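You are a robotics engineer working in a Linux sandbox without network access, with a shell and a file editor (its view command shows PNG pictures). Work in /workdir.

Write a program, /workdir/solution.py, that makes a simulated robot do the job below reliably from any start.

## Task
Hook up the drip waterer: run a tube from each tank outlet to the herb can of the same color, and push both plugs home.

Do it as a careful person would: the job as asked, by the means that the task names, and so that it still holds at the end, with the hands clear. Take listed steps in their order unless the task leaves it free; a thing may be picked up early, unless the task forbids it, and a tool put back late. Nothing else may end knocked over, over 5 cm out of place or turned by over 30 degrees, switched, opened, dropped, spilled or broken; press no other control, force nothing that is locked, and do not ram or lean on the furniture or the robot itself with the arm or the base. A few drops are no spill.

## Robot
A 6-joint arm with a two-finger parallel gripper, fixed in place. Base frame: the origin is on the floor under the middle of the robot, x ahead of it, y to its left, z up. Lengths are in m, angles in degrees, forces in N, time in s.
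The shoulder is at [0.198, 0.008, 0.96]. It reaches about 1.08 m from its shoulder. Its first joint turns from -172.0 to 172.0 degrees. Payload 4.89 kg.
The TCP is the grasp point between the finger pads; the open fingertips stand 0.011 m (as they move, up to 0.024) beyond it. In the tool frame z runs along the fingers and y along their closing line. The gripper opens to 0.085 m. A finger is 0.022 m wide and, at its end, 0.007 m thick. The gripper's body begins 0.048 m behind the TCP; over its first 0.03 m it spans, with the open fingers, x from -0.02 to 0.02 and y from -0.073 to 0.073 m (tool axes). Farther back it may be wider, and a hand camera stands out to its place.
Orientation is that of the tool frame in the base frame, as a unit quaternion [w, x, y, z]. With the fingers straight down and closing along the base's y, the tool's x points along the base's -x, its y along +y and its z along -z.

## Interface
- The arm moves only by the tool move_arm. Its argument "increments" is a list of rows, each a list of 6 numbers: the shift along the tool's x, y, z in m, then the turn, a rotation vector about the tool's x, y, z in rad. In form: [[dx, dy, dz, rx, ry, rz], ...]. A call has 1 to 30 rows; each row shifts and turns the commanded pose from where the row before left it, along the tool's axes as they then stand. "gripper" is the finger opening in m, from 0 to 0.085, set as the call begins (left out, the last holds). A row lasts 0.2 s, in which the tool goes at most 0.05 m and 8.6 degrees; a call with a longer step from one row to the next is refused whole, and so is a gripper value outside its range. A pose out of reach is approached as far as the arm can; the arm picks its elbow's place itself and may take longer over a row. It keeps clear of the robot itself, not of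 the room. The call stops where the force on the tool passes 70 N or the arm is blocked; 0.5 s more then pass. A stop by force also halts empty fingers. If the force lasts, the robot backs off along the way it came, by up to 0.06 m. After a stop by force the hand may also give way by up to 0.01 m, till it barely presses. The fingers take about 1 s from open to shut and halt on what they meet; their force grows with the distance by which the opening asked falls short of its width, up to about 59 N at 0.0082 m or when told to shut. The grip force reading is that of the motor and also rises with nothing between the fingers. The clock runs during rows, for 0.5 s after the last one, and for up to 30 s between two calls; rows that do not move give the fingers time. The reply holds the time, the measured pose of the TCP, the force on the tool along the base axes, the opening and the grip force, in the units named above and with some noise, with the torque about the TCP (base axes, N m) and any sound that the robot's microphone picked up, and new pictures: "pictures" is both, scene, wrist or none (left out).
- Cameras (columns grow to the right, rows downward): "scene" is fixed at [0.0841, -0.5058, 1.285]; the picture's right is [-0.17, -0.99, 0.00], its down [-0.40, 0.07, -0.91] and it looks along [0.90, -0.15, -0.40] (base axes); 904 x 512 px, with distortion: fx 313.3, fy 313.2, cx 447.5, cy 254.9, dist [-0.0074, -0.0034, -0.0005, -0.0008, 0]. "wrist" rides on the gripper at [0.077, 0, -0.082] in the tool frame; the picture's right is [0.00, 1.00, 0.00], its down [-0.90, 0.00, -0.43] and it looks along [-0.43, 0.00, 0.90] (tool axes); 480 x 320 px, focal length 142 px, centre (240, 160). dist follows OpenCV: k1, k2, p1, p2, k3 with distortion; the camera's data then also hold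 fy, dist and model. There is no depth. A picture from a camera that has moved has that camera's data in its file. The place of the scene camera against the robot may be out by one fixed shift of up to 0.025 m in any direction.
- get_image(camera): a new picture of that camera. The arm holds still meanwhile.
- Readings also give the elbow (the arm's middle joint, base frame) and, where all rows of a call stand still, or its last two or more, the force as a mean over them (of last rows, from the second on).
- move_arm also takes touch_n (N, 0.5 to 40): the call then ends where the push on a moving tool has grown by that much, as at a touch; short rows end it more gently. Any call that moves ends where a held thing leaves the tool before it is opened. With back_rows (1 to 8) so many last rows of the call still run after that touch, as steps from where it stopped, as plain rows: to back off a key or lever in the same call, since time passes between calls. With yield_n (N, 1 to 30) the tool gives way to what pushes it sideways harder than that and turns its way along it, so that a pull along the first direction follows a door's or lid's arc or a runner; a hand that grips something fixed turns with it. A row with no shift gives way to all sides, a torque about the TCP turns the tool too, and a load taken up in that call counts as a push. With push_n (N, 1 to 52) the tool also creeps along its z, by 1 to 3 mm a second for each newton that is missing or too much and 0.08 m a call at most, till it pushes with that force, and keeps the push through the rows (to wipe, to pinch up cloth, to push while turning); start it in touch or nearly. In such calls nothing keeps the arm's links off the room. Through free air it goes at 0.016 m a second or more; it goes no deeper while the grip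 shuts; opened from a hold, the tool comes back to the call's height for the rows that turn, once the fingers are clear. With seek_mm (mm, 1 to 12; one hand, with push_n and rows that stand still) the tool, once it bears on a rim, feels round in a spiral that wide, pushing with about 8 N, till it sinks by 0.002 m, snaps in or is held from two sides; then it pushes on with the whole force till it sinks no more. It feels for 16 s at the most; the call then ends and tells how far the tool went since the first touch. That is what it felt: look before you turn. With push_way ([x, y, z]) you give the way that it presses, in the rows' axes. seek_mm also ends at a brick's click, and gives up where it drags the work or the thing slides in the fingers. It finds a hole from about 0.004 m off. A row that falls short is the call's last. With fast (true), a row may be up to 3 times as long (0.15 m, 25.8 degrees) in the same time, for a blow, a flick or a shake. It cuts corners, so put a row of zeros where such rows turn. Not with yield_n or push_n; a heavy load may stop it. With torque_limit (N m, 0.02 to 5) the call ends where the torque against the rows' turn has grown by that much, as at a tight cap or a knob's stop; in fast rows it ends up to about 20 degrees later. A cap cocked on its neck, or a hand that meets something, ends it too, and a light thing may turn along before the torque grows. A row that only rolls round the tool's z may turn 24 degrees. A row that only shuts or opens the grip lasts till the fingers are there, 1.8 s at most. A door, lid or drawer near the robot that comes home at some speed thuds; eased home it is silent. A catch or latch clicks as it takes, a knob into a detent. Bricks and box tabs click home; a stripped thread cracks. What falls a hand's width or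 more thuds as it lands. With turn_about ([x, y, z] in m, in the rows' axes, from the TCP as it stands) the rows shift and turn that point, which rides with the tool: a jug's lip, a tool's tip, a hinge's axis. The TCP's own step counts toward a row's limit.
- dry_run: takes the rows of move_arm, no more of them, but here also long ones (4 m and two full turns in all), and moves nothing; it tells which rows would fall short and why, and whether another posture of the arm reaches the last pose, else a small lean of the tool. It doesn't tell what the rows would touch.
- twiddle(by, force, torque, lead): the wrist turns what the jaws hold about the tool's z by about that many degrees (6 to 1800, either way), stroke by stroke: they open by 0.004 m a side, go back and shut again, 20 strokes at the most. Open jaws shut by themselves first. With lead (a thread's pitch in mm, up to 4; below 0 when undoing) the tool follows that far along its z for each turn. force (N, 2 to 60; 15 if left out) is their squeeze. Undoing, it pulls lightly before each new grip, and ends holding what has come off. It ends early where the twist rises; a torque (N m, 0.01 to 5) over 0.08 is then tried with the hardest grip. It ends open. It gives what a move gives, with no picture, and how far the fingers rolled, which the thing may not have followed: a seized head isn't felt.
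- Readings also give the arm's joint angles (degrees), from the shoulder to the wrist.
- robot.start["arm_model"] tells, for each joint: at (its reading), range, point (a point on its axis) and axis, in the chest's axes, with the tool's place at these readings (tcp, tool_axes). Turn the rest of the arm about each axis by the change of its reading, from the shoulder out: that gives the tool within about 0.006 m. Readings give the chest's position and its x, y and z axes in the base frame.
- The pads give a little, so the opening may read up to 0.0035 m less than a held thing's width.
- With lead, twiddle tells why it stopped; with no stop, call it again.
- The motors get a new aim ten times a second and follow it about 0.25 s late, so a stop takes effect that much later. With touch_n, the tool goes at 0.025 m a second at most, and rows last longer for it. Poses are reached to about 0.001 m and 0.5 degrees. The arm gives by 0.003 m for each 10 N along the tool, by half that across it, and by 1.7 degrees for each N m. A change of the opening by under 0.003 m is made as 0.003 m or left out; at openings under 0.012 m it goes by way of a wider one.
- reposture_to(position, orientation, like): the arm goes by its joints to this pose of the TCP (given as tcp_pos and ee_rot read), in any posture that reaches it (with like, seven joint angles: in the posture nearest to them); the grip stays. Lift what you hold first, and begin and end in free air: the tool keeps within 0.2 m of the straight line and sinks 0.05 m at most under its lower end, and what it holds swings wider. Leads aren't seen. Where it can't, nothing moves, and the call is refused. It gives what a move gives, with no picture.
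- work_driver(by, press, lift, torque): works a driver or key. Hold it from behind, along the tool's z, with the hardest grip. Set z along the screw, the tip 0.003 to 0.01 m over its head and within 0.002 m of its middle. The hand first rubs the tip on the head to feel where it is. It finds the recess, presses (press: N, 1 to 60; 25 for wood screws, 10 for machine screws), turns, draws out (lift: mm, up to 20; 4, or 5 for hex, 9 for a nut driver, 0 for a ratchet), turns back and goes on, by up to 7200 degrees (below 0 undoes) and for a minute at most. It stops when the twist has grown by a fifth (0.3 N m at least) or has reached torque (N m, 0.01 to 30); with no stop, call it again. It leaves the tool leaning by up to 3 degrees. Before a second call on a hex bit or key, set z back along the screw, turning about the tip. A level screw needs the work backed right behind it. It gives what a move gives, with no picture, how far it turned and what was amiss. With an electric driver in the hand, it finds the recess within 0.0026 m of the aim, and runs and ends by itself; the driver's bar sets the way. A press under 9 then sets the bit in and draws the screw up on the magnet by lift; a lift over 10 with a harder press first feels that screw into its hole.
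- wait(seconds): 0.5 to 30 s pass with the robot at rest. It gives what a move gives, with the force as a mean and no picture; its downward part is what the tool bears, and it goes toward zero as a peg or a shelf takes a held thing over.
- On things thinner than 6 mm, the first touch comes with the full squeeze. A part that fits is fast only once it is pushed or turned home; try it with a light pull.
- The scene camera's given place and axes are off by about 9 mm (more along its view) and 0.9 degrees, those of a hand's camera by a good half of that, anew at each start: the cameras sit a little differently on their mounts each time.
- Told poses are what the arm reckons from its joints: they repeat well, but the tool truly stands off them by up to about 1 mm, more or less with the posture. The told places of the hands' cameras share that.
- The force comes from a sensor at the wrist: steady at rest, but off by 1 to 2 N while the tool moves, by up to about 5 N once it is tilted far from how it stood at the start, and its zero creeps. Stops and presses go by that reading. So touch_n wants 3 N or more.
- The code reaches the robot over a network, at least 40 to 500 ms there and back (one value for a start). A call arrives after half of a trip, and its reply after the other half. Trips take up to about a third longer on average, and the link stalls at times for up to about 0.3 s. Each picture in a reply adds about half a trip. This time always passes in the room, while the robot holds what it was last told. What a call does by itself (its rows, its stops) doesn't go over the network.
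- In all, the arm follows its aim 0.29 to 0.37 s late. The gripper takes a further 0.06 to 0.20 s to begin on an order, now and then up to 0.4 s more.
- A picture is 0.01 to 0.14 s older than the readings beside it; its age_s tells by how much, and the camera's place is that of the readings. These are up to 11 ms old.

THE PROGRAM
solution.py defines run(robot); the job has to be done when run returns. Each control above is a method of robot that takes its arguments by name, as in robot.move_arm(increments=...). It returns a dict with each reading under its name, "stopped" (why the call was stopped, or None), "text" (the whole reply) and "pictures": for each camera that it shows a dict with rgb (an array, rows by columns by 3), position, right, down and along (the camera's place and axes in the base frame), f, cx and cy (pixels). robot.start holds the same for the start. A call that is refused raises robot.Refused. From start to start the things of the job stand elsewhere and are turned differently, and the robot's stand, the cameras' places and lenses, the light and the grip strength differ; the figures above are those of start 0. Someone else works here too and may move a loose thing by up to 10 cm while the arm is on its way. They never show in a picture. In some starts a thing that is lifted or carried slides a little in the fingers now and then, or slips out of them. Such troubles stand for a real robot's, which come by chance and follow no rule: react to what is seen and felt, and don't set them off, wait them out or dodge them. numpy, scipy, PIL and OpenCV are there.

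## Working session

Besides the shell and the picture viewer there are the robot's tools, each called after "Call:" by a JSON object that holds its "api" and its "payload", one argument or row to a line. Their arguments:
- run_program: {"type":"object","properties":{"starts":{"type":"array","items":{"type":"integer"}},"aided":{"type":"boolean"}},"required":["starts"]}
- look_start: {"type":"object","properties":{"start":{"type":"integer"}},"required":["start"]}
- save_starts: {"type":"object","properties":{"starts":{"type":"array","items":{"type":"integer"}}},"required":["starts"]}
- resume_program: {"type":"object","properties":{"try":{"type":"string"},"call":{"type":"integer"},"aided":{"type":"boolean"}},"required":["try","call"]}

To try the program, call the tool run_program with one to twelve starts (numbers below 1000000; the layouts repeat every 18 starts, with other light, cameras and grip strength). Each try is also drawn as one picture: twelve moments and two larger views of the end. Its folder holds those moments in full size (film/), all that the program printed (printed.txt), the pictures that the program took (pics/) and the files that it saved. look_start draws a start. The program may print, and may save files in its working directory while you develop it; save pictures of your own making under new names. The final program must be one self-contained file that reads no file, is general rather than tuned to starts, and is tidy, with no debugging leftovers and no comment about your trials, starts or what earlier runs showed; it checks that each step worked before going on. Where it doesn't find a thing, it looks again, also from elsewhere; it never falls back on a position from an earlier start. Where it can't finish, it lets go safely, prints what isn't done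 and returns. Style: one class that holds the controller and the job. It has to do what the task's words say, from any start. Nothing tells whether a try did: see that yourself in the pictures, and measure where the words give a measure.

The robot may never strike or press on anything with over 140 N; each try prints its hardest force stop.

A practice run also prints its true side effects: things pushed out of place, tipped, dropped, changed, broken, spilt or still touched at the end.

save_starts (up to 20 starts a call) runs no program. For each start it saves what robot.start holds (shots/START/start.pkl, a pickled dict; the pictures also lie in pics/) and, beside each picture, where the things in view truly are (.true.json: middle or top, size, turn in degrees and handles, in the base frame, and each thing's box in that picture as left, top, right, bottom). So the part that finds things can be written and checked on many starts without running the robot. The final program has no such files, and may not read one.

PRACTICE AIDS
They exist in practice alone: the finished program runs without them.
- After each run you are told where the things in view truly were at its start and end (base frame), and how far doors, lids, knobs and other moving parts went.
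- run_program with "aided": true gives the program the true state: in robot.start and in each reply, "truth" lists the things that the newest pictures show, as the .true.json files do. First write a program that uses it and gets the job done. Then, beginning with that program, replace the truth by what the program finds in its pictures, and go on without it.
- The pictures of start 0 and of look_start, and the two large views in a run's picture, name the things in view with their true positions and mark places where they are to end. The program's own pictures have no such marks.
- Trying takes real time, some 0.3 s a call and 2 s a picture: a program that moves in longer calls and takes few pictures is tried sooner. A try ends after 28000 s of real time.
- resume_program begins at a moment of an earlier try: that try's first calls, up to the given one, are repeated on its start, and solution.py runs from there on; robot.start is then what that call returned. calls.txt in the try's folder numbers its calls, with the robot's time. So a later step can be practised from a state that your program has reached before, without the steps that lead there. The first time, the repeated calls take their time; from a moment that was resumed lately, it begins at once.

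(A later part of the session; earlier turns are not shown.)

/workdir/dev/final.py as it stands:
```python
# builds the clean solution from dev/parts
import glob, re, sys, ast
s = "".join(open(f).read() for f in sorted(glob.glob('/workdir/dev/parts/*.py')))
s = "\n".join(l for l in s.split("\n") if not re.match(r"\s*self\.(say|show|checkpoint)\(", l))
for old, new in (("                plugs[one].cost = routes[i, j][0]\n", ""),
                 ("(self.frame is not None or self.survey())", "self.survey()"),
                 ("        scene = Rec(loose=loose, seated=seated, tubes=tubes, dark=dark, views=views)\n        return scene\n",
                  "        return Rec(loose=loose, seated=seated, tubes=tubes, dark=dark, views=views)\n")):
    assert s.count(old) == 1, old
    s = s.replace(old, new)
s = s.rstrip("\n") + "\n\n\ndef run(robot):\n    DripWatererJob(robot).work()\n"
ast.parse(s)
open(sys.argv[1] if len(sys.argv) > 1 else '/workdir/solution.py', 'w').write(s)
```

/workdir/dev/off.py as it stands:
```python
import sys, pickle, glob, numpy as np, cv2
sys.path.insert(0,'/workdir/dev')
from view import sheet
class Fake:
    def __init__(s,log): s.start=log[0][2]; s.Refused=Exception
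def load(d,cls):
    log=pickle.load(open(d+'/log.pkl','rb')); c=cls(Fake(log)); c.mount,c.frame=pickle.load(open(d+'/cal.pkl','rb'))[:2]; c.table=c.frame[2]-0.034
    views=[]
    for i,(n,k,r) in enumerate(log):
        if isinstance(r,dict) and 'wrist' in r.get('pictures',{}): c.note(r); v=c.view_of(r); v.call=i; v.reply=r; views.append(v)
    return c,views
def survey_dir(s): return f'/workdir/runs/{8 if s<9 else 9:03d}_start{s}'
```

Call:
{"api": "run_program", "payload": {
  "starts": [74,78,81,85],
  "aided": true
}}

```text
start 74: the program ran to its end; ended at 2795 s after 908 calls; force stops 0; side effects: none; picture: runs/035_start74/film.png
truly, at the start (base frame, m): drip tube middle [0.735, -0.123, 0.742]; tube plug middle [0.787, -0.217, 0.747], turned -162.0 degrees; tube plug middle [0.749, -0.229, 0.747], turned -162.0 degrees; drip tube middle [0.55, -0.234, 0.743]; tube plug middle [0.655, -0.254, 0.747], turned -111.0 degrees; tube plug middle [0.641, -0.291, 0.747], turned -111.0 degrees; drip tube middle [0.356, -0.27, 0.743]; tube plug middle [0.447, -0.326, 0.748], turned -132.0 degrees; tube plug middle [0.421, -0.356, 0.747], turned -132.0 degrees; drip tube middle [0.455, -0.324, 0.743]; tube plug middle [0.52, -0.41, 0.747], turned -153.0 degrees; tube plug middle [0.484, -0.428, 0.747], turned -153.0 degrees; drip tube middle [0.321, -0.401, 0.743]; tube plug middle [0.411, -0.46, 0.747], turned -134.0 degrees; tube plug middle [0.383, -0.488, 0.747], turned -134.0 degrees; drip tube middle [0.272, -0.501, 0.743]
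truly, at the end (base frame, m): drip tube middle [0.242, -0.501, 0.745]; tube plug middle [0.162, -0.395, 0.747], turned -108.0 degrees; tube plug middle [0.142, -0.609, 0.748], turned -63.0 degrees; drip tube middle [0.473, -0.435, 0.842]; tube plug middle [0.531, -0.558, 0.898], turned -136.0 degrees; tube plug middle [0.55, -0.396, 0.774], turned -134.0 degrees; drip tube middle [0.565, -0.36, 0.827]; tube plug middle [0.667, -0.422, 0.898], turned -135.0 degrees; tube plug middle [0.506, -0.442, 0.774], turned -136.0 degrees; drip tube middle [0.385, -0.528, 0.837]; tube plug middle [0.441, -0.648, 0.898], turned -136.0 degrees; tube plug middle [0.46, -0.487, 0.774], turned -134.0 degrees; drip tube middle [0.536, -0.208, 0.743]; tube plug middle [0.59, -0.339, 0.75], turned 63.0 degrees; tube plug middle [0.654, -0.115, 0.75], turned 93.0 degrees; drip tube middle [0.466, -0.47, 0.834]

start 78: the program ran to its end; ended at 2778 s after 850 calls; force stops 0; side effects: none; picture: runs/035_start78/film.png
truly, at the start (base frame, m): drip tube middle [0.69, -0.241, 0.743]; tube plug middle [0.783, -0.295, 0.747], turned -131.0 degrees; tube plug middle [0.757, -0.325, 0.747], turned -131.0 degrees; drip tube middle [0.557, -0.264, 0.743]; tube plug middle [0.625, -0.347, 0.747], turned -151.0 degrees; tube plug middle [0.59, -0.366, 0.747], turned -151.0 degrees; drip tube middle [0.497, -0.344, 0.743]; tube plug middle [0.577, -0.415, 0.747], turned -142.0 degrees; tube plug middle [0.546, -0.439, 0.747], turned -142.0 degrees; drip tube middle [0.436, -0.405, 0.743]; tube plug middle [0.508, -0.484, 0.747], turned -149.0 degrees; tube plug middle [0.474, -0.505, 0.747], turned -149.0 degrees; drip tube middle [0.325, -0.416, 0.743];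 tube plug middle [0.386, -0.504, 0.747], turned -156.0 degrees; tube plug middle [0.349, -0.52, 0.747], turned -156.0 degrees; drip tube middle [0.304, -0.515, 0.743]
truly, at the end (base frame, m): drip tube middle [0.572, -0.408, 0.841]; tube plug middle [0.622, -0.537, 0.898], turned -136.0 degrees; tube plug middle [0.641, -0.377, 0.774], turned -134.0 degrees; drip tube middle [0.474, -0.505, 0.842]; tube plug middle [0.531, -0.628, 0.898], turned -136.0 degrees; tube plug middle [0.551, -0.467, 0.774], turned -134.0 degrees; drip tube middle [0.567, -0.433, 0.832]; tube plug middle [0.667, -0.492, 0.898], turned -135.0 degrees; tube plug middle [0.506, -0.512, 0.774], turned -135.0 degrees; drip tube middle [0.384, -0.598, 0.84]; tube plug middle [0.441, -0.718, 0.898], turned -136.0 degrees; tube plug middle [0.46, -0.558, 0.774], turned -134.0 degrees; drip tube middle [0.622, -0.373, 0.847]; tube plug middle [0.596, -0.422, 0.774], turned -135.0 degrees; tube plug middle [0.712, -0.447, 0.898], turned -134.0 degrees; drip tube middle [0.531, -0.298, 0.745]

start 81: the program ran to its end; ended at 2910 s after 905 calls; force stops 0; side effects: none; picture: runs/035_start81/film.png
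truly, at the start (base frame, m): drip tube middle [0.032, 0.841, 0.743]; tube plug middle [0.134, 0.874, 0.747], turned -83.0 degrees; tube plug middle [0.139, 0.834, 0.747], turned -83.0 degrees; drip tube middle [0.102, 0.694, 0.743]; tube plug middle [0.186, 0.76, 0.747], turned -63.0 degrees; tube plug middle [0.205, 0.725, 0.747], turned -63.0 degrees; drip tube middle [0.148, 0.628, 0.743]; tube plug middle [0.237, 0.688, 0.747], turned -67.0 degrees; tube plug middle [0.253, 0.651, 0.747], turned -67.0 degrees; drip tube middle [0.256, 0.568, 0.743]; tube plug middle [0.325, 0.65, 0.747], turned -51.0 degrees; tube plug middle [0.351, 0.62, 0.747], turned -51.0 degrees; drip tube middle [0.311, 0.478, 0.743]; tube plug middle [0.385, 0.556, 0.747], turned -54.0 degrees; tube plug middle [0.409, 0.523, 0.747], turned -54.0 degrees; drip tube middle [0.421, 0.417, 0.743]
truly, at the end (base frame, m): drip tube middle [0.276, 0.712, 0.841]; tube plug middle [0.396, 0.763, 0.898], turned -46.0 degrees; tube plug middle [0.236, 0.782, 0.774], turned -44.0 degrees; drip tube middle [0.222, 0.771, 0.837]; tube plug middle [0.306, 0.853, 0.898], turned -45.0 degrees; tube plug middle [0.281, 0.737, 0.774], turned -45.0 degrees; drip tube middle [0.284, 0.689, 0.827]; tube plug middle [0.351, 0.808, 0.898], turned -45.0 degrees; tube plug middle [0.371, 0.646, 0.774], turned -45.0 degrees; drip tube middle [0.125, 0.657, 0.745]; tube plug middle [0.284, 0.621, 0.748], turned 97.0 degrees; tube plug middle [0.037, 0.795, 0.748], turned -154.0 degrees; drip tube middle [0.387, 0.611, 0.837]; tube plug middle [0.326, 0.692, 0.774], turned -44.0 degrees; tube plug middle [0.487, 0.672, 0.898], turned -45.0 degrees; drip tube middle [0.458, 0.514, 0.829]

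start 85: the program ran to its end; ended at 2323 s after 750 calls; force stops 0; side effects: none; picture: runs/035_start85/film.png
truly, at the start (base frame, m): drip tube middle [0.142, 0.361, 0.743]; tube plug middle [0.094, 0.457, 0.747], turned 16.0 degrees; tube plug middle [0.132, 0.468, 0.747], turned 16.0 degrees; drip tube middle [0.144, 0.492, 0.743]; tube plug middle [0.073, 0.576, 0.747], turned 13.0 degrees; tube plug middle [0.112, 0.585, 0.747], turned 13.0 degrees; drip tube middle [0.237, 0.578, 0.743]; tube plug middle [0.145, 0.634, 0.747], turned 48.0 degrees; tube plug middle [0.172, 0.664, 0.747], turned 48.0 degrees; drip tube middle [0.34, 0.582, 0.743]; tube plug middle [0.26, 0.654, 0.747], turned 38.0 degrees; tube plug middle [0.292, 0.678, 0.747], turned 38.0 degrees; drip tube middle [0.438, 0.68, 0.743]; tube plug middle [0.334, 0.706, 0.747], turned 66.0 degrees; tube plug middle [0.35, 0.742, 0.747], turned 66.0 degrees; drip tube middle [0.355, 0.71, 0.744]
truly, at the end (base frame, m): drip tube middle [0.079, 0.576, 0.838]; tube plug middle [-0.005, 0.66, 0.898], turned 45.0 degrees; tube plug middle [0.111, 0.634, 0.774], turned 45.0 degrees; drip tube middle [0.226, 0.734, 0.826]; tube plug middle [0.176, 0.84, 0.898], turned 45.0 degrees; tube plug middle [0.157, 0.679, 0.774], turned 46.0 degrees; drip tube middle [0.137, 0.647, 0.832]; tube plug middle [0.04, 0.705, 0.898], turned 45.0 degrees; tube plug middle [0.202, 0.725, 0.774], turned 45.0 degrees; drip tube middle [0.152, 0.632, 0.826]; tube plug middle [0.066, 0.589, 0.774], turned 45.0 degrees; tube plug middle [0.086, 0.75, 0.898], turned 45.0 degrees; drip tube middle [0.314, 0.693, 0.744]; tube plug middle [0.449, 0.788, 0.749], turned -49.0 degrees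; tube plug middle [0.266, 0.534, 0.748], turned 170.0 degrees; drip tube middle [0.176, 0.467, 0.778]
```

```bash
cd /workdir; python3 dev/judge.py runs/035_* 2>&1 | tail -20; for d in runs/035_*; do echo $d $(grep -c LANDED $d/out.txt) $(grep LANDED $d/out.txt | grep -c lost); done; grep -h LANDED runs/035_*/out.txt | cut -c1-120 | head -80
```

```text
035_start74 calls 909 pairs seen 3 bad [] hard [] heard [] other []
035_start78 calls 851 pairs seen 5 bad [] hard [] heard [] other []
035_start81 calls 906 pairs seen 4 bad [] hard [] heard [] other []
035_start85 calls 751 pairs seen 4 bad [] hard [] heard [] other []
runs/035_start74 18 3
runs/035_start78 17 2
runs/035_start81 18 0
runs/035_start85 16 1
[449] LANDED flip 0 behind 0.038 n 3 B lost min -0.2685
[476] LANDED flip 0 behind 0.0 n 4 B [-0.082 -0.208] min -0.2219
[503] LANDED flip 0 behind 0.0 n 4 B [-0.265  0.007] min -0.2427
[530] LANDED flip 0 behind 0.0 n 4 B [-0.019  0.116] min -0.1921
[546] LANDED flip 0 behind 0.082 n 4 B [-0.188  0.139] min -0.311
[571] LANDED flip 1 behind 0.0 n 4 B [-0.089 -0.015] min -0.203
[596] LANDED flip 0 behind 0.054 n 4 B [-0.019  0.412] min -0.1412
[633] LANDED flip 0 behind 0.0 n 3 B lost min -0.2688
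[658] LANDED flip 0 behind 0.0 n 4 B [-0.218  0.273] min -0.2058
[683] LANDED flip 1 behind 0.0 n 4 B [-0.252  0.198] min -0.2322
[708] LANDED flip 1 behind 0.0 n 4 B [-0.048  0.351] min -0.1591
[733] LANDED flip 0 behind 0.0 n 4 B [-0.056  0.076] min -0.1991
[758] LANDED flip 0 behind 0.042 n 4 B [-0.283  0.21 ] min -0.2636
[784] LANDED flip 0 behind 0.0 n 4 B [-0.019 -0.064] min -0.1896
[821] LANDED flip 0 behind 0.0 n 4 B [-0.035 -0.031] min -0.1815
[846] LANDED flip 0 behind 0.074 n 4 B [-0.053 -0.245] min -0.1923
[883] LANDED flip 1 behind 0.0 n 3 B lost min -0.2762
[908] LANDED flip 0 behind 0.0 n 4 B [-0.022 -0.132] min -0.2055
[398] LANDED flip 0 behind 0.046 n 4 B [-0.122 -0.338] min -0.1447
[424] LANDED flip 0 behind 0.038 n 4 B [-0.034 -0.045] min -0.1878
[450] LANDED flip 0 behind 0.07 n 4 B [-0.251 -0.055] min -0.2305
[476] LANDED flip 0 behind 0.054 n 4 B [-0.223  0.113] min -0.2053
[502] LANDED flip 0 behind 0.0 n 4 B [-0.306 -0.137] min -0.2847
[528] LANDED flip 0 behind 0.0 n 4 B [-0.256 -0.123] min -0.2341
[554] LANDED flip 1 behind 0.0 n 4 B [-0.006 -0.252] min -0.1695
[580] LANDED flip 1 behind 0.0 n 4 B [-0.026  0.092] min -0.1977
[618] LANDED flip 0 behind 0.0 n 4 B lost min -0.014
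[656] LANDED flip 1 behind 0.0 n 3 B lost min -0.2729
[682] LANDED flip 0 behind 0.0 n 4 B [-0.032 -0.103] min -0.2086
[707] LANDED flip 0 behind 0.0 n 4 B [-0.021  0.156] min -0.2094
[732] LANDED flip 0 behind 0.074 n 4 B [-0.133  0.108] min -0.2563
[758] LANDED flip 0 behind 0.0 n 4 B [-0.208  0.069] min -0.1933
[784] LANDED flip 0 behind 0.0 n 4 B [-0.032 -0.05 ] min -0.1875
[825] LANDED flip 1 behind 0.0 n 4 B [-0.04   0.093] min -0.1992
[850] LANDED flip 0 behind 0.0 n 4 B [-0.021  0.15 ] min -0.207
[474] LANDED flip 0 behind 0.0 n 4 B [-0.021 -0.104] min -0.204
[500] LANDED flip 0 behind 0.0 n 4 B [-0.046  0.057] min -0.1911
[525] LANDED flip 0 behind 0.07 n 4 B [-0.062 -0.065] min -0.2192
[550] LANDED flip 0 behind 0.038 n 4 B [-0.315 -0.13 ] min -0.2936
[575] LANDED flip 0 behind 0.0 n 4 B [-0.021  0.142] min -0.2092
[601] LANDED flip 1 behind 0.0 n 4 B [-0.279 -0.079] min -0.2586
[626] LANDED flip 0 behind 0.066 n 4 B [-0.018  0.161] min -0.2063
[651] LANDED flip 0 behind 0.074 n 4 B [-0.194  0.053] min -0.1829
[677] LANDED flip 1 behind 0.0 n 4 B [-0.019 -0.167] min -0.2101
[703] LANDED flip 0 behind 0.0 n 4 B [-0.082 -0.069] min -0.2355
[728] LANDED flip 1 behind 0.0 n 4 B [-0.02   0.136] min -0.199
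[754] LANDED flip 0 behind 0.0 n 4 B [-0.274 -0.087] min -0.2539
[780] LANDED flip 1 behind 0.0 n 4 B [-0.019 -0.17 ] min -0.2107
[805] LANDED flip 0 behind 0.09 n 4 B [-0.195  0.014] min -0.1879
[830] LANDED flip 0 behind 0.0 n 4 B [-0.02  0.17] min -0.2079
[855] LANDED flip 1 behind 0.0 n 4 B [-0.09  -0.043] min -0.2269
[880] LANDED flip 0 behind 0.0 n 4 B [-0.069  0.339] min -0.1838
[905] LANDED flip 0 behind 0.0 n 4 B [-0.02   0.146] min -0.2025
[333] LANDED flip 0 behind 0.082 n 4 B [-0.191 -0.276] min -0.1805
[358] LANDED flip 0 behind 0.066 n 4 B [-0.303  0.094] min -0.2821
[393] LANDED flip 1 behind 0.038 n 4 B [-0.136 -0.025] min -0.2459
[418] LANDED flip 1 behind 0.0 n 4 B [-0.266 -0.006] min -0.2455
[444] LANDED flip 1 behind 0.0 n 4 B [-0.019 -0.061] min -0.2074
[469] LANDED flip 0 behind 0.046 n 4 B [-0.103  0.039] min -0.2405
[494] LANDED flip 0 behind 0.038 n 4 B [-0.026 -0.076] min -0.1979
[519] LANDED flip 1 behind 0.0 n 4 B [-0.134  0.004] min -0.2338
[559] LANDED flip 0 behind 0.078 n 4 B [-0.171 -0.028] min -0.2898
[584] LANDED flip 0 behind 0.0 n 4 B [-0.216 -0.1  ] min -0.2043
[610] LANDED flip 0 behind 0.0 n 4 B [-0.181 -0.019] min -0.1669
[635] LANDED flip 1 behind 0.0 n 4 B [-0.089 -0.028] min -0.2185
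[661] LANDED flip 0 behind 0.0 n 4 B [-0.185 -0.128] min -0.1762
[688] LANDED flip 0 behind 0.0 n 4 B [-0.153 -0.113] min -0.1468
[715] LANDED flip 0 behind 0.0 n 4 B [-0.197 -0.079] min -0.1836
[750] LANDED flip 0 behind 0.038 n 4 B lost min -0.1349
```

```bash
cd /workdir; rm -rf keep/parts_v8; cp -r dev/parts keep/parts_v8; python3 dev/final.py && wc -l solution.py && awk 'length>120' solution.py | wc -l && (python3 -m pyflakes solution.py 2>&1 | head); sed -n 1,520p solution.py
```

```text
1692 solution.py
0
python3.13: No module named pyflakes
"""Hooks up the drip waterer: one tube from each herb can to the tank outlet of the same colour.

Places on the waterer are given as (ahead, right, up): from the table top under the middle of the cans' row of
sockets, as seen by someone who faces the sockets. A hand pose is (ahead, right, up, turn, tilt, roll): the middle and
heading of a plug between the fingertips, how far the hand leans back from it, and how far it is rolled about it.
"""
from types import SimpleNamespace as Rec

import cv2
import numpy as np
from scipy import ndimage
from scipy.optimize import least_squares, linear_sum_assignment
from scipy.spatial import cKDTree
from scipy.spatial.distance import cdist
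from scipy.spatial.transform import Rotation

rad = np.radians
UP = np.array([0.0, 0.0, 1.0])
STILL = [0.0] * 6
AHEAD, RIGHT, HEIGHT, TURN, TILT, ROLL = range(6)

# The waterer. Sockets 0 to 6 are those of the cans, 7 to 13 those of the tank, each row from left to right.
SOCKETS = 7
PITCH = 0.064
RAIL_HEIGHT, RAIL_HALF = 0.034, 0.232
TANK_RISE, TANK_SETBACK = 0.124, 0.100
BODY = [((0, -RAIL_HALF, 0), (0.1, RAIL_HALF, 0.056)), ((0.012, -0.225, 0), (0.1, 0.225, 0.125)),
        ((TANK_SETBACK, -0.24, 0), (0.22, 0.24, 0.2))]
RING_OUTER, RING_INNER, RING_HOLE = 0.0143, 0.0078, 0.003

# The tubes and their plugs.
TUBE_LENGTH, TUBE_RADIUS = 0.345, 0.0025
PLUG_RADIUS = 0.0075
PLUG_HALF, PLUG_NOSE, PLUG_BODY = 0.022, 0.0113, (-0.0142, 0.0108)

# The hand and its ways.
FINGER_HALF, FINGER_THICKNESS, FINGER_REACH = 0.011, 0.007, 0.0235
HOVER, STANDOFF = 0.035, 0.02
AISLE = -0.15
GIVE = 0.0003

# The tubes that are hooked up stand out from the waterer as arcs, which can catch on a knuckle or behind a finger.
ARC_FRONT, ARC_TOP = -0.125, 0.18
SNAGS = np.array([[0, -0.055, -0.078], [0, 0.055, -0.078], [0, 0, 0.015]])

# The table and the map of its top. Its true height is measured; the usual one only aims the first look.
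USUAL_HEIGHT = 0.75
CELL = 0.0015
MAP_FROM, MAP_TO = np.array([-0.39, -0.51]), np.array([0.16, 0.51])
WORK_HALF = 0.45
LEVEL_STEP = 0.003
LEVELS = TUBE_RADIUS + LEVEL_STEP * np.arange(22)

# Where the hand stops for pictures: (ahead, right, up, turn to the left, tilt) for the rings, and without the turn for
# the table. Angles are in degrees here.
RING_STOPS = [(-0.10, 0.0, 0.154, 0, 30), (-0.07, -0.14, 0.124, -25, 20), (-0.03, -0.13, 0.204, 15, 0),
              (-0.01, -0.10, 0.194, -10, 35), (-0.01, 0.10, 0.194, 10, 35), (-0.03, 0.13, 0.204, -15, 0),
              (-0.07, 0.14, 0.124, 25, 20), (-0.07, -0.07, 0.085, 0, 8), (-0.07, 0.07, 0.085, 0, 8)]
TABLE_STOPS = [(-0.14, -0.29, 0.15, 8), (-0.18, -0.145, 0.15, 2), (-0.14, 0, 0.15, 8), (-0.18, 0.145, 0.15, 2),
               (-0.14, 0.29, 0.15, 8)]
CLOSER_STOPS = [(0.0, -0.36, 0.15, 8), (-0.20, -0.35, 0.13, 0), (-0.15, -0.21, 0.11, 14), (-0.15, -0.07, 0.11, 14),
                (-0.15, 0.07, 0.11, 14), (-0.15, 0.21, 0.11, 14), (-0.20, 0.35, 0.13, 0), (0.0, 0.36, 0.15, 8)]

# Tracing tubes: the length of a step, and the cost of leaving a plug without a partner.
STRIDE = 0.004
ALONE = 35


class DripWatererJob:
    def __init__(self, robot):
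        self.robot = robot
        self.mount = np.zeros(6)
        self.frame = self.table = None
        self.outlet_of = {}
        self.filled = set()
        self.pose = None
        self.strangers = []
        self.flanks = {-1, 1}
        self.in_vain = 0
        self.last_can = None
        self.setbacks = []
        self.snaps = self.pops = 0
        self.puzzled = self.shut = False
        self.note(robot.start)
        self.arm = self.measure_arm(robot.start)

    # Geometry

    @staticmethod
    def heading(yaw):
        return np.array([np.cos(yaw), np.sin(yaw), 0.0])

    @staticmethod
    def unit(turn):
        return np.stack([np.cos(turn), np.sin(turn)], -1)

    @staticmethod
    def wrap(angle):
        return (angle + np.pi) % (2 * np.pi) - np.pi

    def turned(self, vector, angle):
        return np.linalg.norm(vector) * self.unit(np.arctan2(vector[1], vector[0]) + angle)

    def leaning(self, yaw, tilt):
        """The tool's axes when it faces along yaw with the fingertips tilted forward."""
        z = self.heading(yaw) * np.sin(tilt) - UP * np.cos(tilt)
        y = self.heading(yaw + np.pi / 2)
        return np.column_stack([np.cross(y, z), y, z])

    def waterer_axes(self):
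        return np.column_stack([self.heading(self.frame[3]), self.heading(self.frame[3] - np.pi / 2), UP])

    def spot(self, ahead, right, up):
        place = np.stack(np.broadcast_arrays(ahead, right, up - RAIL_HEIGHT), -1)
        return self.frame[:3] + place @ self.waterer_axes().T

    def local(self, points):
        return (points - self.frame[:3]) @ self.waterer_axes() + RAIL_HEIGHT * UP

    def sockets(self, frame=None):
        x, y, z, yaw, pitch, setback, rise = self.frame if frame is None else frame
        steps = np.arange(SOCKETS) - SOCKETS // 2
        rail = np.array([x, y, z]) + steps[:, None] * pitch * self.heading(yaw - np.pi / 2)
        return np.concatenate([rail, rail + setback * self.heading(yaw) + rise * UP])

    def seat(self, socket):
        """Where the middle of a plug is when it is home in this socket."""
        return self.local(self.sockets()[socket]) - [PLUG_NOSE, 0, 0]

    def tool_at(self, pose):
        """The TCP's place and the tool's axes for a hand pose. The fingers clear the table and the socket's face."""
        ahead, right, up, turn, tilt, roll = pose
        yaw = self.frame[3] - turn
        axes = self.leaning(yaw, tilt)
        tip = ((PLUG_NOSE - 0.0045 - FINGER_HALF * np.cos(tilt)) * self.heading(yaw)
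               + (0.0015 + FINGER_HALF * np.sin(tilt) - PLUG_RADIUS) * UP)
        rolled = Rotation.from_rotvec(roll * self.heading(yaw)).as_matrix()
        return self.spot(ahead, right, up) + rolled @ (tip - FINGER_REACH * axes[:, 2]), rolled @ axes

    @staticmethod
    def changed(pose, **values):
        pose = np.array(pose, float)
        for name, value in values.items():
            pose[("ahead", "right", "up", "turn", "tilt", "roll").index(name)] = value
        return pose

    # Moving the arm

    def note(self, reply):
        """Keeps the readings of a reply, and counts the plugs that were heard to snap in or to pop out."""
        w, x, y, z = reply["ee_rot"]
        self.pos = np.array(reply["tcp_pos"], float)
        self.axes = Rotation.from_quat([x, y, z, w]).as_matrix()
        steady = "mean force" in reply and not reply.get("stopped")
        self.force = np.array(reply["mean force" if steady else "force"], float)
        self.moment = np.array(reply["moment"], float)
        self.gap = reply["finger_gap"]
        self.snaps += (reply.get("heard") or "").count("snap")
        self.pops += (reply.get("heard") or "").count("pop")
        return reply

    @staticmethod
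    def measure_arm(start):
        model = start["arm_model"]
        point, axis = np.array(model["point"]), np.array(model["axis"])

        def across(a, b):
            return np.linalg.norm(np.cross(point[b] - point[a], axis[1]))

        return Rec(base=start["chest position"] + point[0], length=across(1, 3) + across(3, 4),
                   offset=(point[5] - point[0]) @ axis[1], wrist=abs((point[6] - point[5]) @ axis[5]),
                   hand=(model["tcp"] - point[5]) @ axis[6])

    def posture(self, pos, axes):
        """The first joint's angle for this tool pose, and how much of the arm's length is left to spare."""
        wrist = pos - self.arm.hand * axes[:, 2] - self.arm.base
        pan = np.arctan2(wrist[1], wrist[0]) - np.arcsin(min(self.arm.offset / np.hypot(*wrist[:2]), 1.0))
        normal = self.heading(pan + np.pi / 2)
        link = np.cross(axes[:, 2], normal)
        stretch = wrist - self.arm.offset * normal - self.arm.wrist * link / np.linalg.norm(link)
        return pan, self.arm.length - np.linalg.norm(stretch)

    def turn_range(self, pose):
        """Between which headings the wrist can turn the hand at this place."""
        pan, _ = self.posture(*self.tool_at(pose))
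        return self.wrap(self.frame[3] - pan) + rad([-160, 160])

    def reachable(self, pose, spare=0.012):
        least, most = self.turn_range(pose)
        return self.posture(*self.tool_at(pose))[1] > spare and least < pose[TURN] < most

    def within_reach(self, pose):
        """The pose, drawn toward the arm's base as far as it takes to reach it."""
        inward = self.local(self.arm.base)[:2] - pose[:2]
        pose = np.array(pose, float)
        for _ in range(30):
            if self.posture(*self.tool_at(pose))[1] > 0.012:
                break
            pose[:2] += 0.01 * inward / np.linalg.norm(inward)
        return pose

    def run_rows(self, rows, pictures="none", **options):
        if "gripper" in options:
            self.shut = options["gripper"] == 0
        while True:
            part, rows = rows[:30], rows[30:]
            reply = self.note(self.robot.move_arm(increments=part, pictures="none" if rows else pictures, **options))
            if reply["stopped"] or not rows:
                return reply

    def rows_through(self, stations, step):
        """The increments that take the tool through these stations, each a place and its axes."""
        rows, pos, axes = [], self.pos, self.axes
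        for next_pos, next_axes in stations:
            shift, turn = next_pos - pos, Rotation.from_matrix(axes.T @ next_axes).as_rotvec()
            count = max(1, int(np.ceil(max(np.linalg.norm(shift) / step, np.linalg.norm(turn) / rad(8.4)))))
            for i in range(count):
                facing = axes @ Rotation.from_rotvec(turn * i / count).as_matrix()
                rows.append((np.r_[facing.T @ shift, turn] / count).tolist())
            pos, axes = next_pos, next_axes
        return rows

    def move(self, pos, axes, step=0.04, rest=0, **options):
        return self.run_rows(self.rows_through([(pos, axes)], step) + [STILL] * rest, **options)

    def travel(self, *poses, step=0.03, rest=0, **options):
        """Takes the hand through these poses, gently where it may get caught. self.pose tells where it got to."""
        path = [self.pose]
        for pose in poses:
            change = pose - path[-1]
            count = int(np.ceil(max(np.linalg.norm(change[:3]) / step, np.linalg.norm(change[3:]) / rad(7), 1e-6)))
            path += list(np.linspace(path[-1], pose, count + 1)[1:])
        stations = [self.tool_at(pose) for pose in path]
        if any(self.depth_in_arcs(pose) > 0 for pose in path):
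            options.setdefault("touch_n", 15)
        reply = self.run_rows(self.rows_through(stations[1:], 0.048) + [STILL] * rest, **options)
        self.pose = path[-1]
        if reply["stopped"]:
            nearest = np.argmin([np.linalg.norm(pos - self.pos) + 0.05 * np.linalg.norm(axes - self.axes)
                                 for pos, axes in stations])
            self.pose = path[nearest]
            self.pose = self.true_pose()
        return reply

    def true_pose(self):
        """The commanded pose, shifted to where the hand is measured to be."""
        return self.pose + np.r_[(self.pos - self.tool_at(self.pose)[0]) @ self.waterer_axes(), 0, 0, 0]

    def nudge(self, shift, rows=1, rest=0, **options):
        """Shifts the commanded pose by (ahead, right, up), whatever the load on the hand."""
        row = np.r_[self.axes.T @ self.waterer_axes() @ shift / rows, 0, 0, 0].tolist()
        self.pose = self.pose + np.r_[shift, 0, 0, 0]
        return self.run_rows([row] * rows + [STILL] * rest, **options)

    def load_since(self, idle):
        return (self.force - idle) @ self.waterer_axes()

    def ease(self, idle, keep=0.0):
        """Gives way to the load on the hand, till no more than this push ahead is left."""
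        self.run_rows([STILL] * 2)
        for _ in range(5):
            load = self.load_since(idle)
            load[AHEAD] = min(load[AHEAD] + keep, 0)
            if np.linalg.norm(load) < 3:
                break
            self.nudge(load * GIVE, rows=2, rest=2)
        self.pose = self.true_pose()

    def set_fingers(self, opening, **options):
        return self.run_rows([STILL] * 4, gripper=opening, **options)

    # Cameras

    def view_of(self, reply, camera="wrist"):
        picture = reply["pictures"][camera]
        axes = Rotation.from_matrix(np.column_stack([picture[name] for name in ("right", "down", "along")]))
        return Rec(rgb=np.float32(picture["rgb"]), told_pos=np.array(picture["position"], float),
                   told_axes=axes.as_matrix(), f=picture["f"], centre=np.array([picture["cx"], picture["cy"]]),
                   on_hand=camera == "wrist")

    def look_from(self, pos, axes):
        return self.view_after(self.move(pos, axes, rest=2, pictures="wrist"))

    def view_after(self, reply):
        if "wrist" not in reply.get("pictures", {}):
            reply = self.robot.get_image(camera="wrist")
        return self.view_of(reply)

    def camera(self, view, mount=None):
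        """The camera's place and axes; those of the hand's camera are corrected for how it sits on its mount."""
        if not view.on_hand:
            return view.told_pos, view.told_axes
        mount = self.mount if mount is None else mount
        return view.told_pos + view.told_axes @ mount[:3], view.told_axes @ Rotation.from_rotvec(mount[3:6]).as_matrix()

    def project(self, view, points, mount=None):
        pos, axes = self.camera(view, mount)
        local = (points - pos) @ axes
        return view.centre + view.f * local[..., :2] / np.maximum(local[..., 2:], 1e-4)

    def on_level(self, view, pixels, height):
        """The points at this height that these pixels show."""
        pos, axes = self.camera(view)
        flat = (np.asarray(pixels, float) - view.centre) / view.f
        ray = np.concatenate([flat, np.ones_like(flat[..., :1])], -1) @ axes.T
        return pos + ray * ((height - pos[2]) / np.minimum(ray[..., 2:], -1e-3))

    def sample(self, view, points, image=None):
        """What the picture, or an image made from it, shows at a grid of points."""
        pixels = np.float32(np.clip(self.project(view, points), -1e4, 1e4))
        return cv2.remap(view.rgb if image is None else image, pixels[..., 0], pixels[..., 1], cv2.INTER_LINEAR)

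    # Finding the waterer

    @staticmethod
    def teal(rgb):
        hue, sat, val = cv2.split(cv2.cvtColor(np.float32(rgb) / 255, cv2.COLOR_RGB2HSV))
        return (hue > 155) & (hue < 192) & (sat > 0.25) & (val > 0.2)

    def teal_spots(self, view, height):
        """Where teal things of about a plug's size are, if they lie at this height."""
        _, _, stats, middles = cv2.connectedComponentsWithStats(np.uint8(self.teal(view.rgb)))
        spots = self.on_level(view, middles[1:], height)
        pos, _ = self.camera(view)
        area = stats[1:, cv2.CC_STAT_AREA] * np.sum((spots - pos) ** 2, 1) / view.f ** 2
        keep = (stats[1:, cv2.CC_STAT_AREA] >= 4) & (area > 5e-5) & (area < 4e-3) & (np.hypot(*spots[:, :2].T) < 1.2)
        return spots[keep]

    @staticmethod
    def densest(spots, reach=0.33):
        near = np.linalg.norm(spots[:, None] - spots[None], axis=2) < reach
        middle = spots[near[np.argmax(near.sum(1))]].mean(0)
        return spots[np.linalg.norm(spots - middle, axis=1) < reach + 0.05]

    def plug_level(self, views, middle):
        """The height at which two views agree best on the teal spots, and how well they do."""
        xs = np.arange(-0.4, 0.4, 0.004)
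        grid = np.stack([*np.meshgrid(xs + middle[0], xs + middle[1]), np.zeros((len(xs),) * 2)], -1)
        masks = [np.float32(self.teal(v.rgb)) for v in views]
        levels = np.arange(middle[2] - 0.15, middle[2] + 0.15, 0.002)
        scores = []
        for level in levels:
            a, b = (self.sample(v, grid + level * UP, m) for v, m in zip(views, masks))
            scores.append((a * b).sum() / np.sqrt((a * a).sum() * (b * b).sum() + 1e-9))
        return levels[np.argmax(scores)], max(scores)

    def ring_candidates(self, view, middle, yaw, height):
        """Places at this height where a painted ring seems to stand, and how clear each is."""
        side, depth = np.meshgrid(np.arange(-0.42, 0.42, 0.002), np.arange(-0.08, 0.24, 0.002))
        grid = (middle * [1, 1, 0] + height * UP + depth[..., None] * self.heading(yaw)
                + side[..., None] * self.heading(yaw + np.pi / 2))

        def circle(radius, count, left):
            return np.stack([self.sample(view, grid + radius * (np.cos(a) * left + np.sin(a) * UP))
                             for a in np.arange(count) * 2 * np.pi / count])

        best = np.zeros(side.shape, np.float32)
        for facing in yaw + rad([-24, -8, 8, 24]):
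            left = self.heading(facing + np.pi / 2)
            paint = circle(0.011, 10, left)
            face = np.concatenate([circle(0.0175, 10, left), circle(0.0045, 4, left)])
            contrast = np.linalg.norm(paint.mean(0) - face.mean(0), axis=-1)
            spread = np.sqrt(paint.var(0).sum(-1) + face.var(0).sum(-1))
            best = np.maximum(best, contrast / (spread + 8))
        peaks = (best == ndimage.maximum_filter(best, 11)) & (best > 0.45)
        order = np.argsort(-best[peaks])[:40]
        return grid[peaks][order], best[peaks][order]

    def fit_row(self, points, weights, yaw):
        """The evenly spaced row that fits these points best: its middle, the heading that faces it, and its hits."""
        best = (0, None, None, 0)
        steps = np.arange(SOCKETS) - SOCKETS // 2
        for a in points:
            for b in points:
                apart = np.linalg.norm(b - a)
                n = round(apart / PITCH)
                facing = np.arctan2(*(b - a)[1::-1]) + np.pi / 2
                if not 2 <= n < SOCKETS or abs(apart / n - PITCH) > 0.004 or abs(self.wrap(facing - yaw)) > rad(50):
                    continue
                for first in range(SOCKETS - n):
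                    row = a + (steps - steps[first])[:, None] * (b - a) / n
                    miss = np.linalg.norm(row[:, None] - points[None], axis=2)
                    hit = miss.min(1) < 0.007
                    score = np.minimum(weights[miss.argmin(1)], 1.0)[hit].sum()
                    if score > best[0]:
                        best = (score, row.mean(0), facing, hit.sum())
        return best[1:]

    def find_ring(self, view, guess, reach):
        """Finds a socket's painted ring within this reach of where it should be; gives its pixel and its colours."""
        cell = 0.0005
        half = int(0.0185 / cell)
        ticks = np.arange(-half - int(reach / cell), half + int(reach / cell) + 1) * cell
        right = self.heading(self.frame[3] - np.pi / 2)
        grid = guess + ticks[None, :, None] * right + ticks[:, None, None] * UP
        patch = self.sample(view, grid)
        radius = np.hypot(*np.mgrid[-half:half + 1, -half:half + 1]) * cell
        window = np.float32((radius < half * cell) & (radius > RING_HOLE + 0.001))
        window /= window.sum()
        ring = np.clip(np.minimum(RING_OUTER - radius, radius - RING_INNER) / 0.0015 + 0.5, 0, 1)
        ring -= (ring * window).sum()
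        ring /= np.sqrt((ring ** 2 * window).sum())

        def slide(image, kernel):
            return cv2.filter2D(image, -1, np.float32(kernel))[half:-half, half:-half]

        def vertex(a, b, c):
            return 0.5 * (a - c) / (a - 2 * b + c)

        match = (slide(patch, ring * window) ** 2).sum(-1)
        variance = (slide(patch ** 2, window) - slide(patch, window) ** 2).sum(-1)
        score = match / (variance + 20)
        i, j = np.unravel_index(np.argmax(score), score.shape)
        if min(i, j) == 0 or max(i, j) == len(score) - 1:
            return None
        offset = np.array([vertex(*score[i, j - 1:j + 2]), vertex(*score[i - 1:i + 2, j])]) * cell
        place = grid[i + half, j + half] + offset[0] * right + offset[1] * UP
        cut = patch[i:i + 2 * half + 1, j:j + 2 * half + 1]
        return Rec(pixel=self.project(view, place), score=float(score[i, j]),
                   paint=np.median(cut[(radius > 0.009) & (radius < 0.013)], 0),
                   face=np.median(cut[(radius > 0.016) & (window > 0)], 0))

    def rings_in(self, view, reach, least=0.55):
        found = {}
        size = np.array(view.rgb.shape[1::-1])
        for index, guess in enumerate(self.sockets()):
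            pixel = self.project(view, guess)
            if np.all(pixel > 12) and np.all(pixel < size - 12):
                ring = self.find_ring(view, guess, reach)
                if ring and ring.score > least:
                    found[index] = ring
        return found

    def adjust(self, views, reach):
        """Fits the hand camera's mount and the waterer's place to the rings in view; gives the misfit in pixels."""
        seen = [self.rings_in(view, reach) for view in views]
        if sum(map(len, seen)) < 2 * SOCKETS:
            return np.inf
        model = np.array([PITCH, TANK_SETBACK, TANK_RISE])

        def misses(x):
            places = self.sockets(x[6:])
            return np.concatenate([self.project(view, places[list(rings)], x[:6]) - [r.pixel for r in rings.values()]
                                   for view, rings in zip(views, seen) if rings]).ravel()

        def cost(x):
            return np.r_[misses(x) / 0.3, x[:3] / 0.006, x[3:6] / 0.012, (x[10:] - model) / [0.001, 0.004, 0.004]]

        fit = least_squares(cost, np.r_[self.mount, self.frame], loss="soft_l1", x_scale=0.001)
        self.mount, self.frame = fit.x[:6], fit.x[6:]
        return np.mean(np.abs(misses(fit.x)))

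    def match_colours(self, views):
        """Pairs each can with the tank outlet whose ring is painted most like its own; tells whether that is clear."""
        seen = [self.rings_in(view, 0.003, 0.4) for view in views]
        sightings = [sorted((rings[i] for rings in seen if i in rings), key=lambda ring: -ring.score)[:3]
                     for i in range(2 * SOCKETS)]
        if not all(sightings):
            return False
        paint = np.array([np.median([np.log((ring.paint + 10) / (ring.face + 10)) for ring in rings], 0)
                          for rings in sightings])
        cans, outlets = (row - row.mean(0) for row in (paint[:SOCKETS], paint[SOCKETS:]))
        unlike = np.sum((cans[:, None] / cans.std() - outlets[None] / outlets.std()) ** 2, -1)
        best = linear_sum_assignment(unlike)[1]
        self.outlet_of = {can: SOCKETS + int(outlet) for can, outlet in enumerate(best)}
        paired = unlike[:, best]
        swap = paired + paired.T - paired.diagonal() - paired.diagonal()[:, None]
        return swap[~np.eye(SOCKETS, dtype=bool)].min() > 0.5

    def rough_places(self):
        """Where plugs seem to lie: first by the pictures that came with the start, then by looking round."""
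        pos = self.pos
        views = [self.view_of(self.robot.start, name) for name in ("scene", "wrist")]
        for turn in rad([0, -60, 60, 120, -120, 0]):
            spots = np.concatenate([self.teal_spots(view, USUAL_HEIGHT) for view in views])
            if len(spots) >= 3:
                yield self.densest(spots).mean(0)
            views = [self.look_from(pos, self.leaning(np.arctan2(pos[1], pos[0]) / 2 + turn / 2, rad(40)))]

    def find_heap(self, middle):
        """Measures where the row of loose plugs lies; gives its middle and the heading that faces it, or None."""
        yaw = np.arctan2(middle[1], middle[0])
        views = [self.look_from(middle + side * self.heading(yaw + np.pi / 2) + 0.35 * UP, self.leaning(yaw, 0))
                 for side in (0.08, -0.08)]
        level, agreement = self.plug_level(views, middle)
        spots = np.concatenate([self.teal_spots(view, level) for view in views])
        if agreement < 0.3 or len(spots) < 6:
            return None
        spots = self.densest(spots)
        middle = spots.mean(0)
        across = np.linalg.svd((spots - middle)[:, :2])[2][1]
        across = across * np.sign(across @ middle[:2])
        return middle, np.arctan2(across[1], across[0])

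    def measure_waterer(self, middle, yaw, back, aside, up):
        """Looks for the rings behind the loose plugs from this place, then measures them from nearer by."""
        view = self.look_from(middle - back * self.heading(yaw) + aside * self.heading(yaw + np.pi / 2) + up * UP,
                              self.leaning(yaw, rad(30)))
        points, weights = self.ring_candidates(view, middle, yaw, middle[2] - PLUG_RADIUS + RAIL_HEIGHT)
        centre, facing, hits = self.fit_row(points, weights, yaw)
        if hits < SOCKETS - 1:
            return False
        self.mount, self.frame = np.zeros(6), np.r_[centre, facing, PITCH, TANK_SETBACK, TANK_RISE]
        views = [view]
        for ahead, right, height, turn, tilt in RING_STOPS:
            axes = self.leaning(facing + rad(turn), rad(tilt))
            views.append(self.look_from(self.spot(ahead, right + aside / 3, height), axes))
        self.pose = np.array([AISLE, 0, 0.15, 0, rad(4), 0])
        self.move(*self.tool_at(self.pose))
        fitted = all(self.adjust(views, reach) < most for reach, most in ((0.012, 3), (0.006, 1), (0.003, 0.5)))
        return fitted and self.match_colours(views)

    def survey(self):
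        """Finds the waterer and which outlet belongs to which can; tells whether that worked."""
        for place in self.rough_places():
            heap = self.find_heap(place)
            if heap and any(self.measure_waterer(*heap, *station)
                            for station in ((0.06, 0, 0.21), (0.04, 0.06, 0.17), (0.09, -0.06, 0.17))):
                return True
        self.frame = self.pose = None
```

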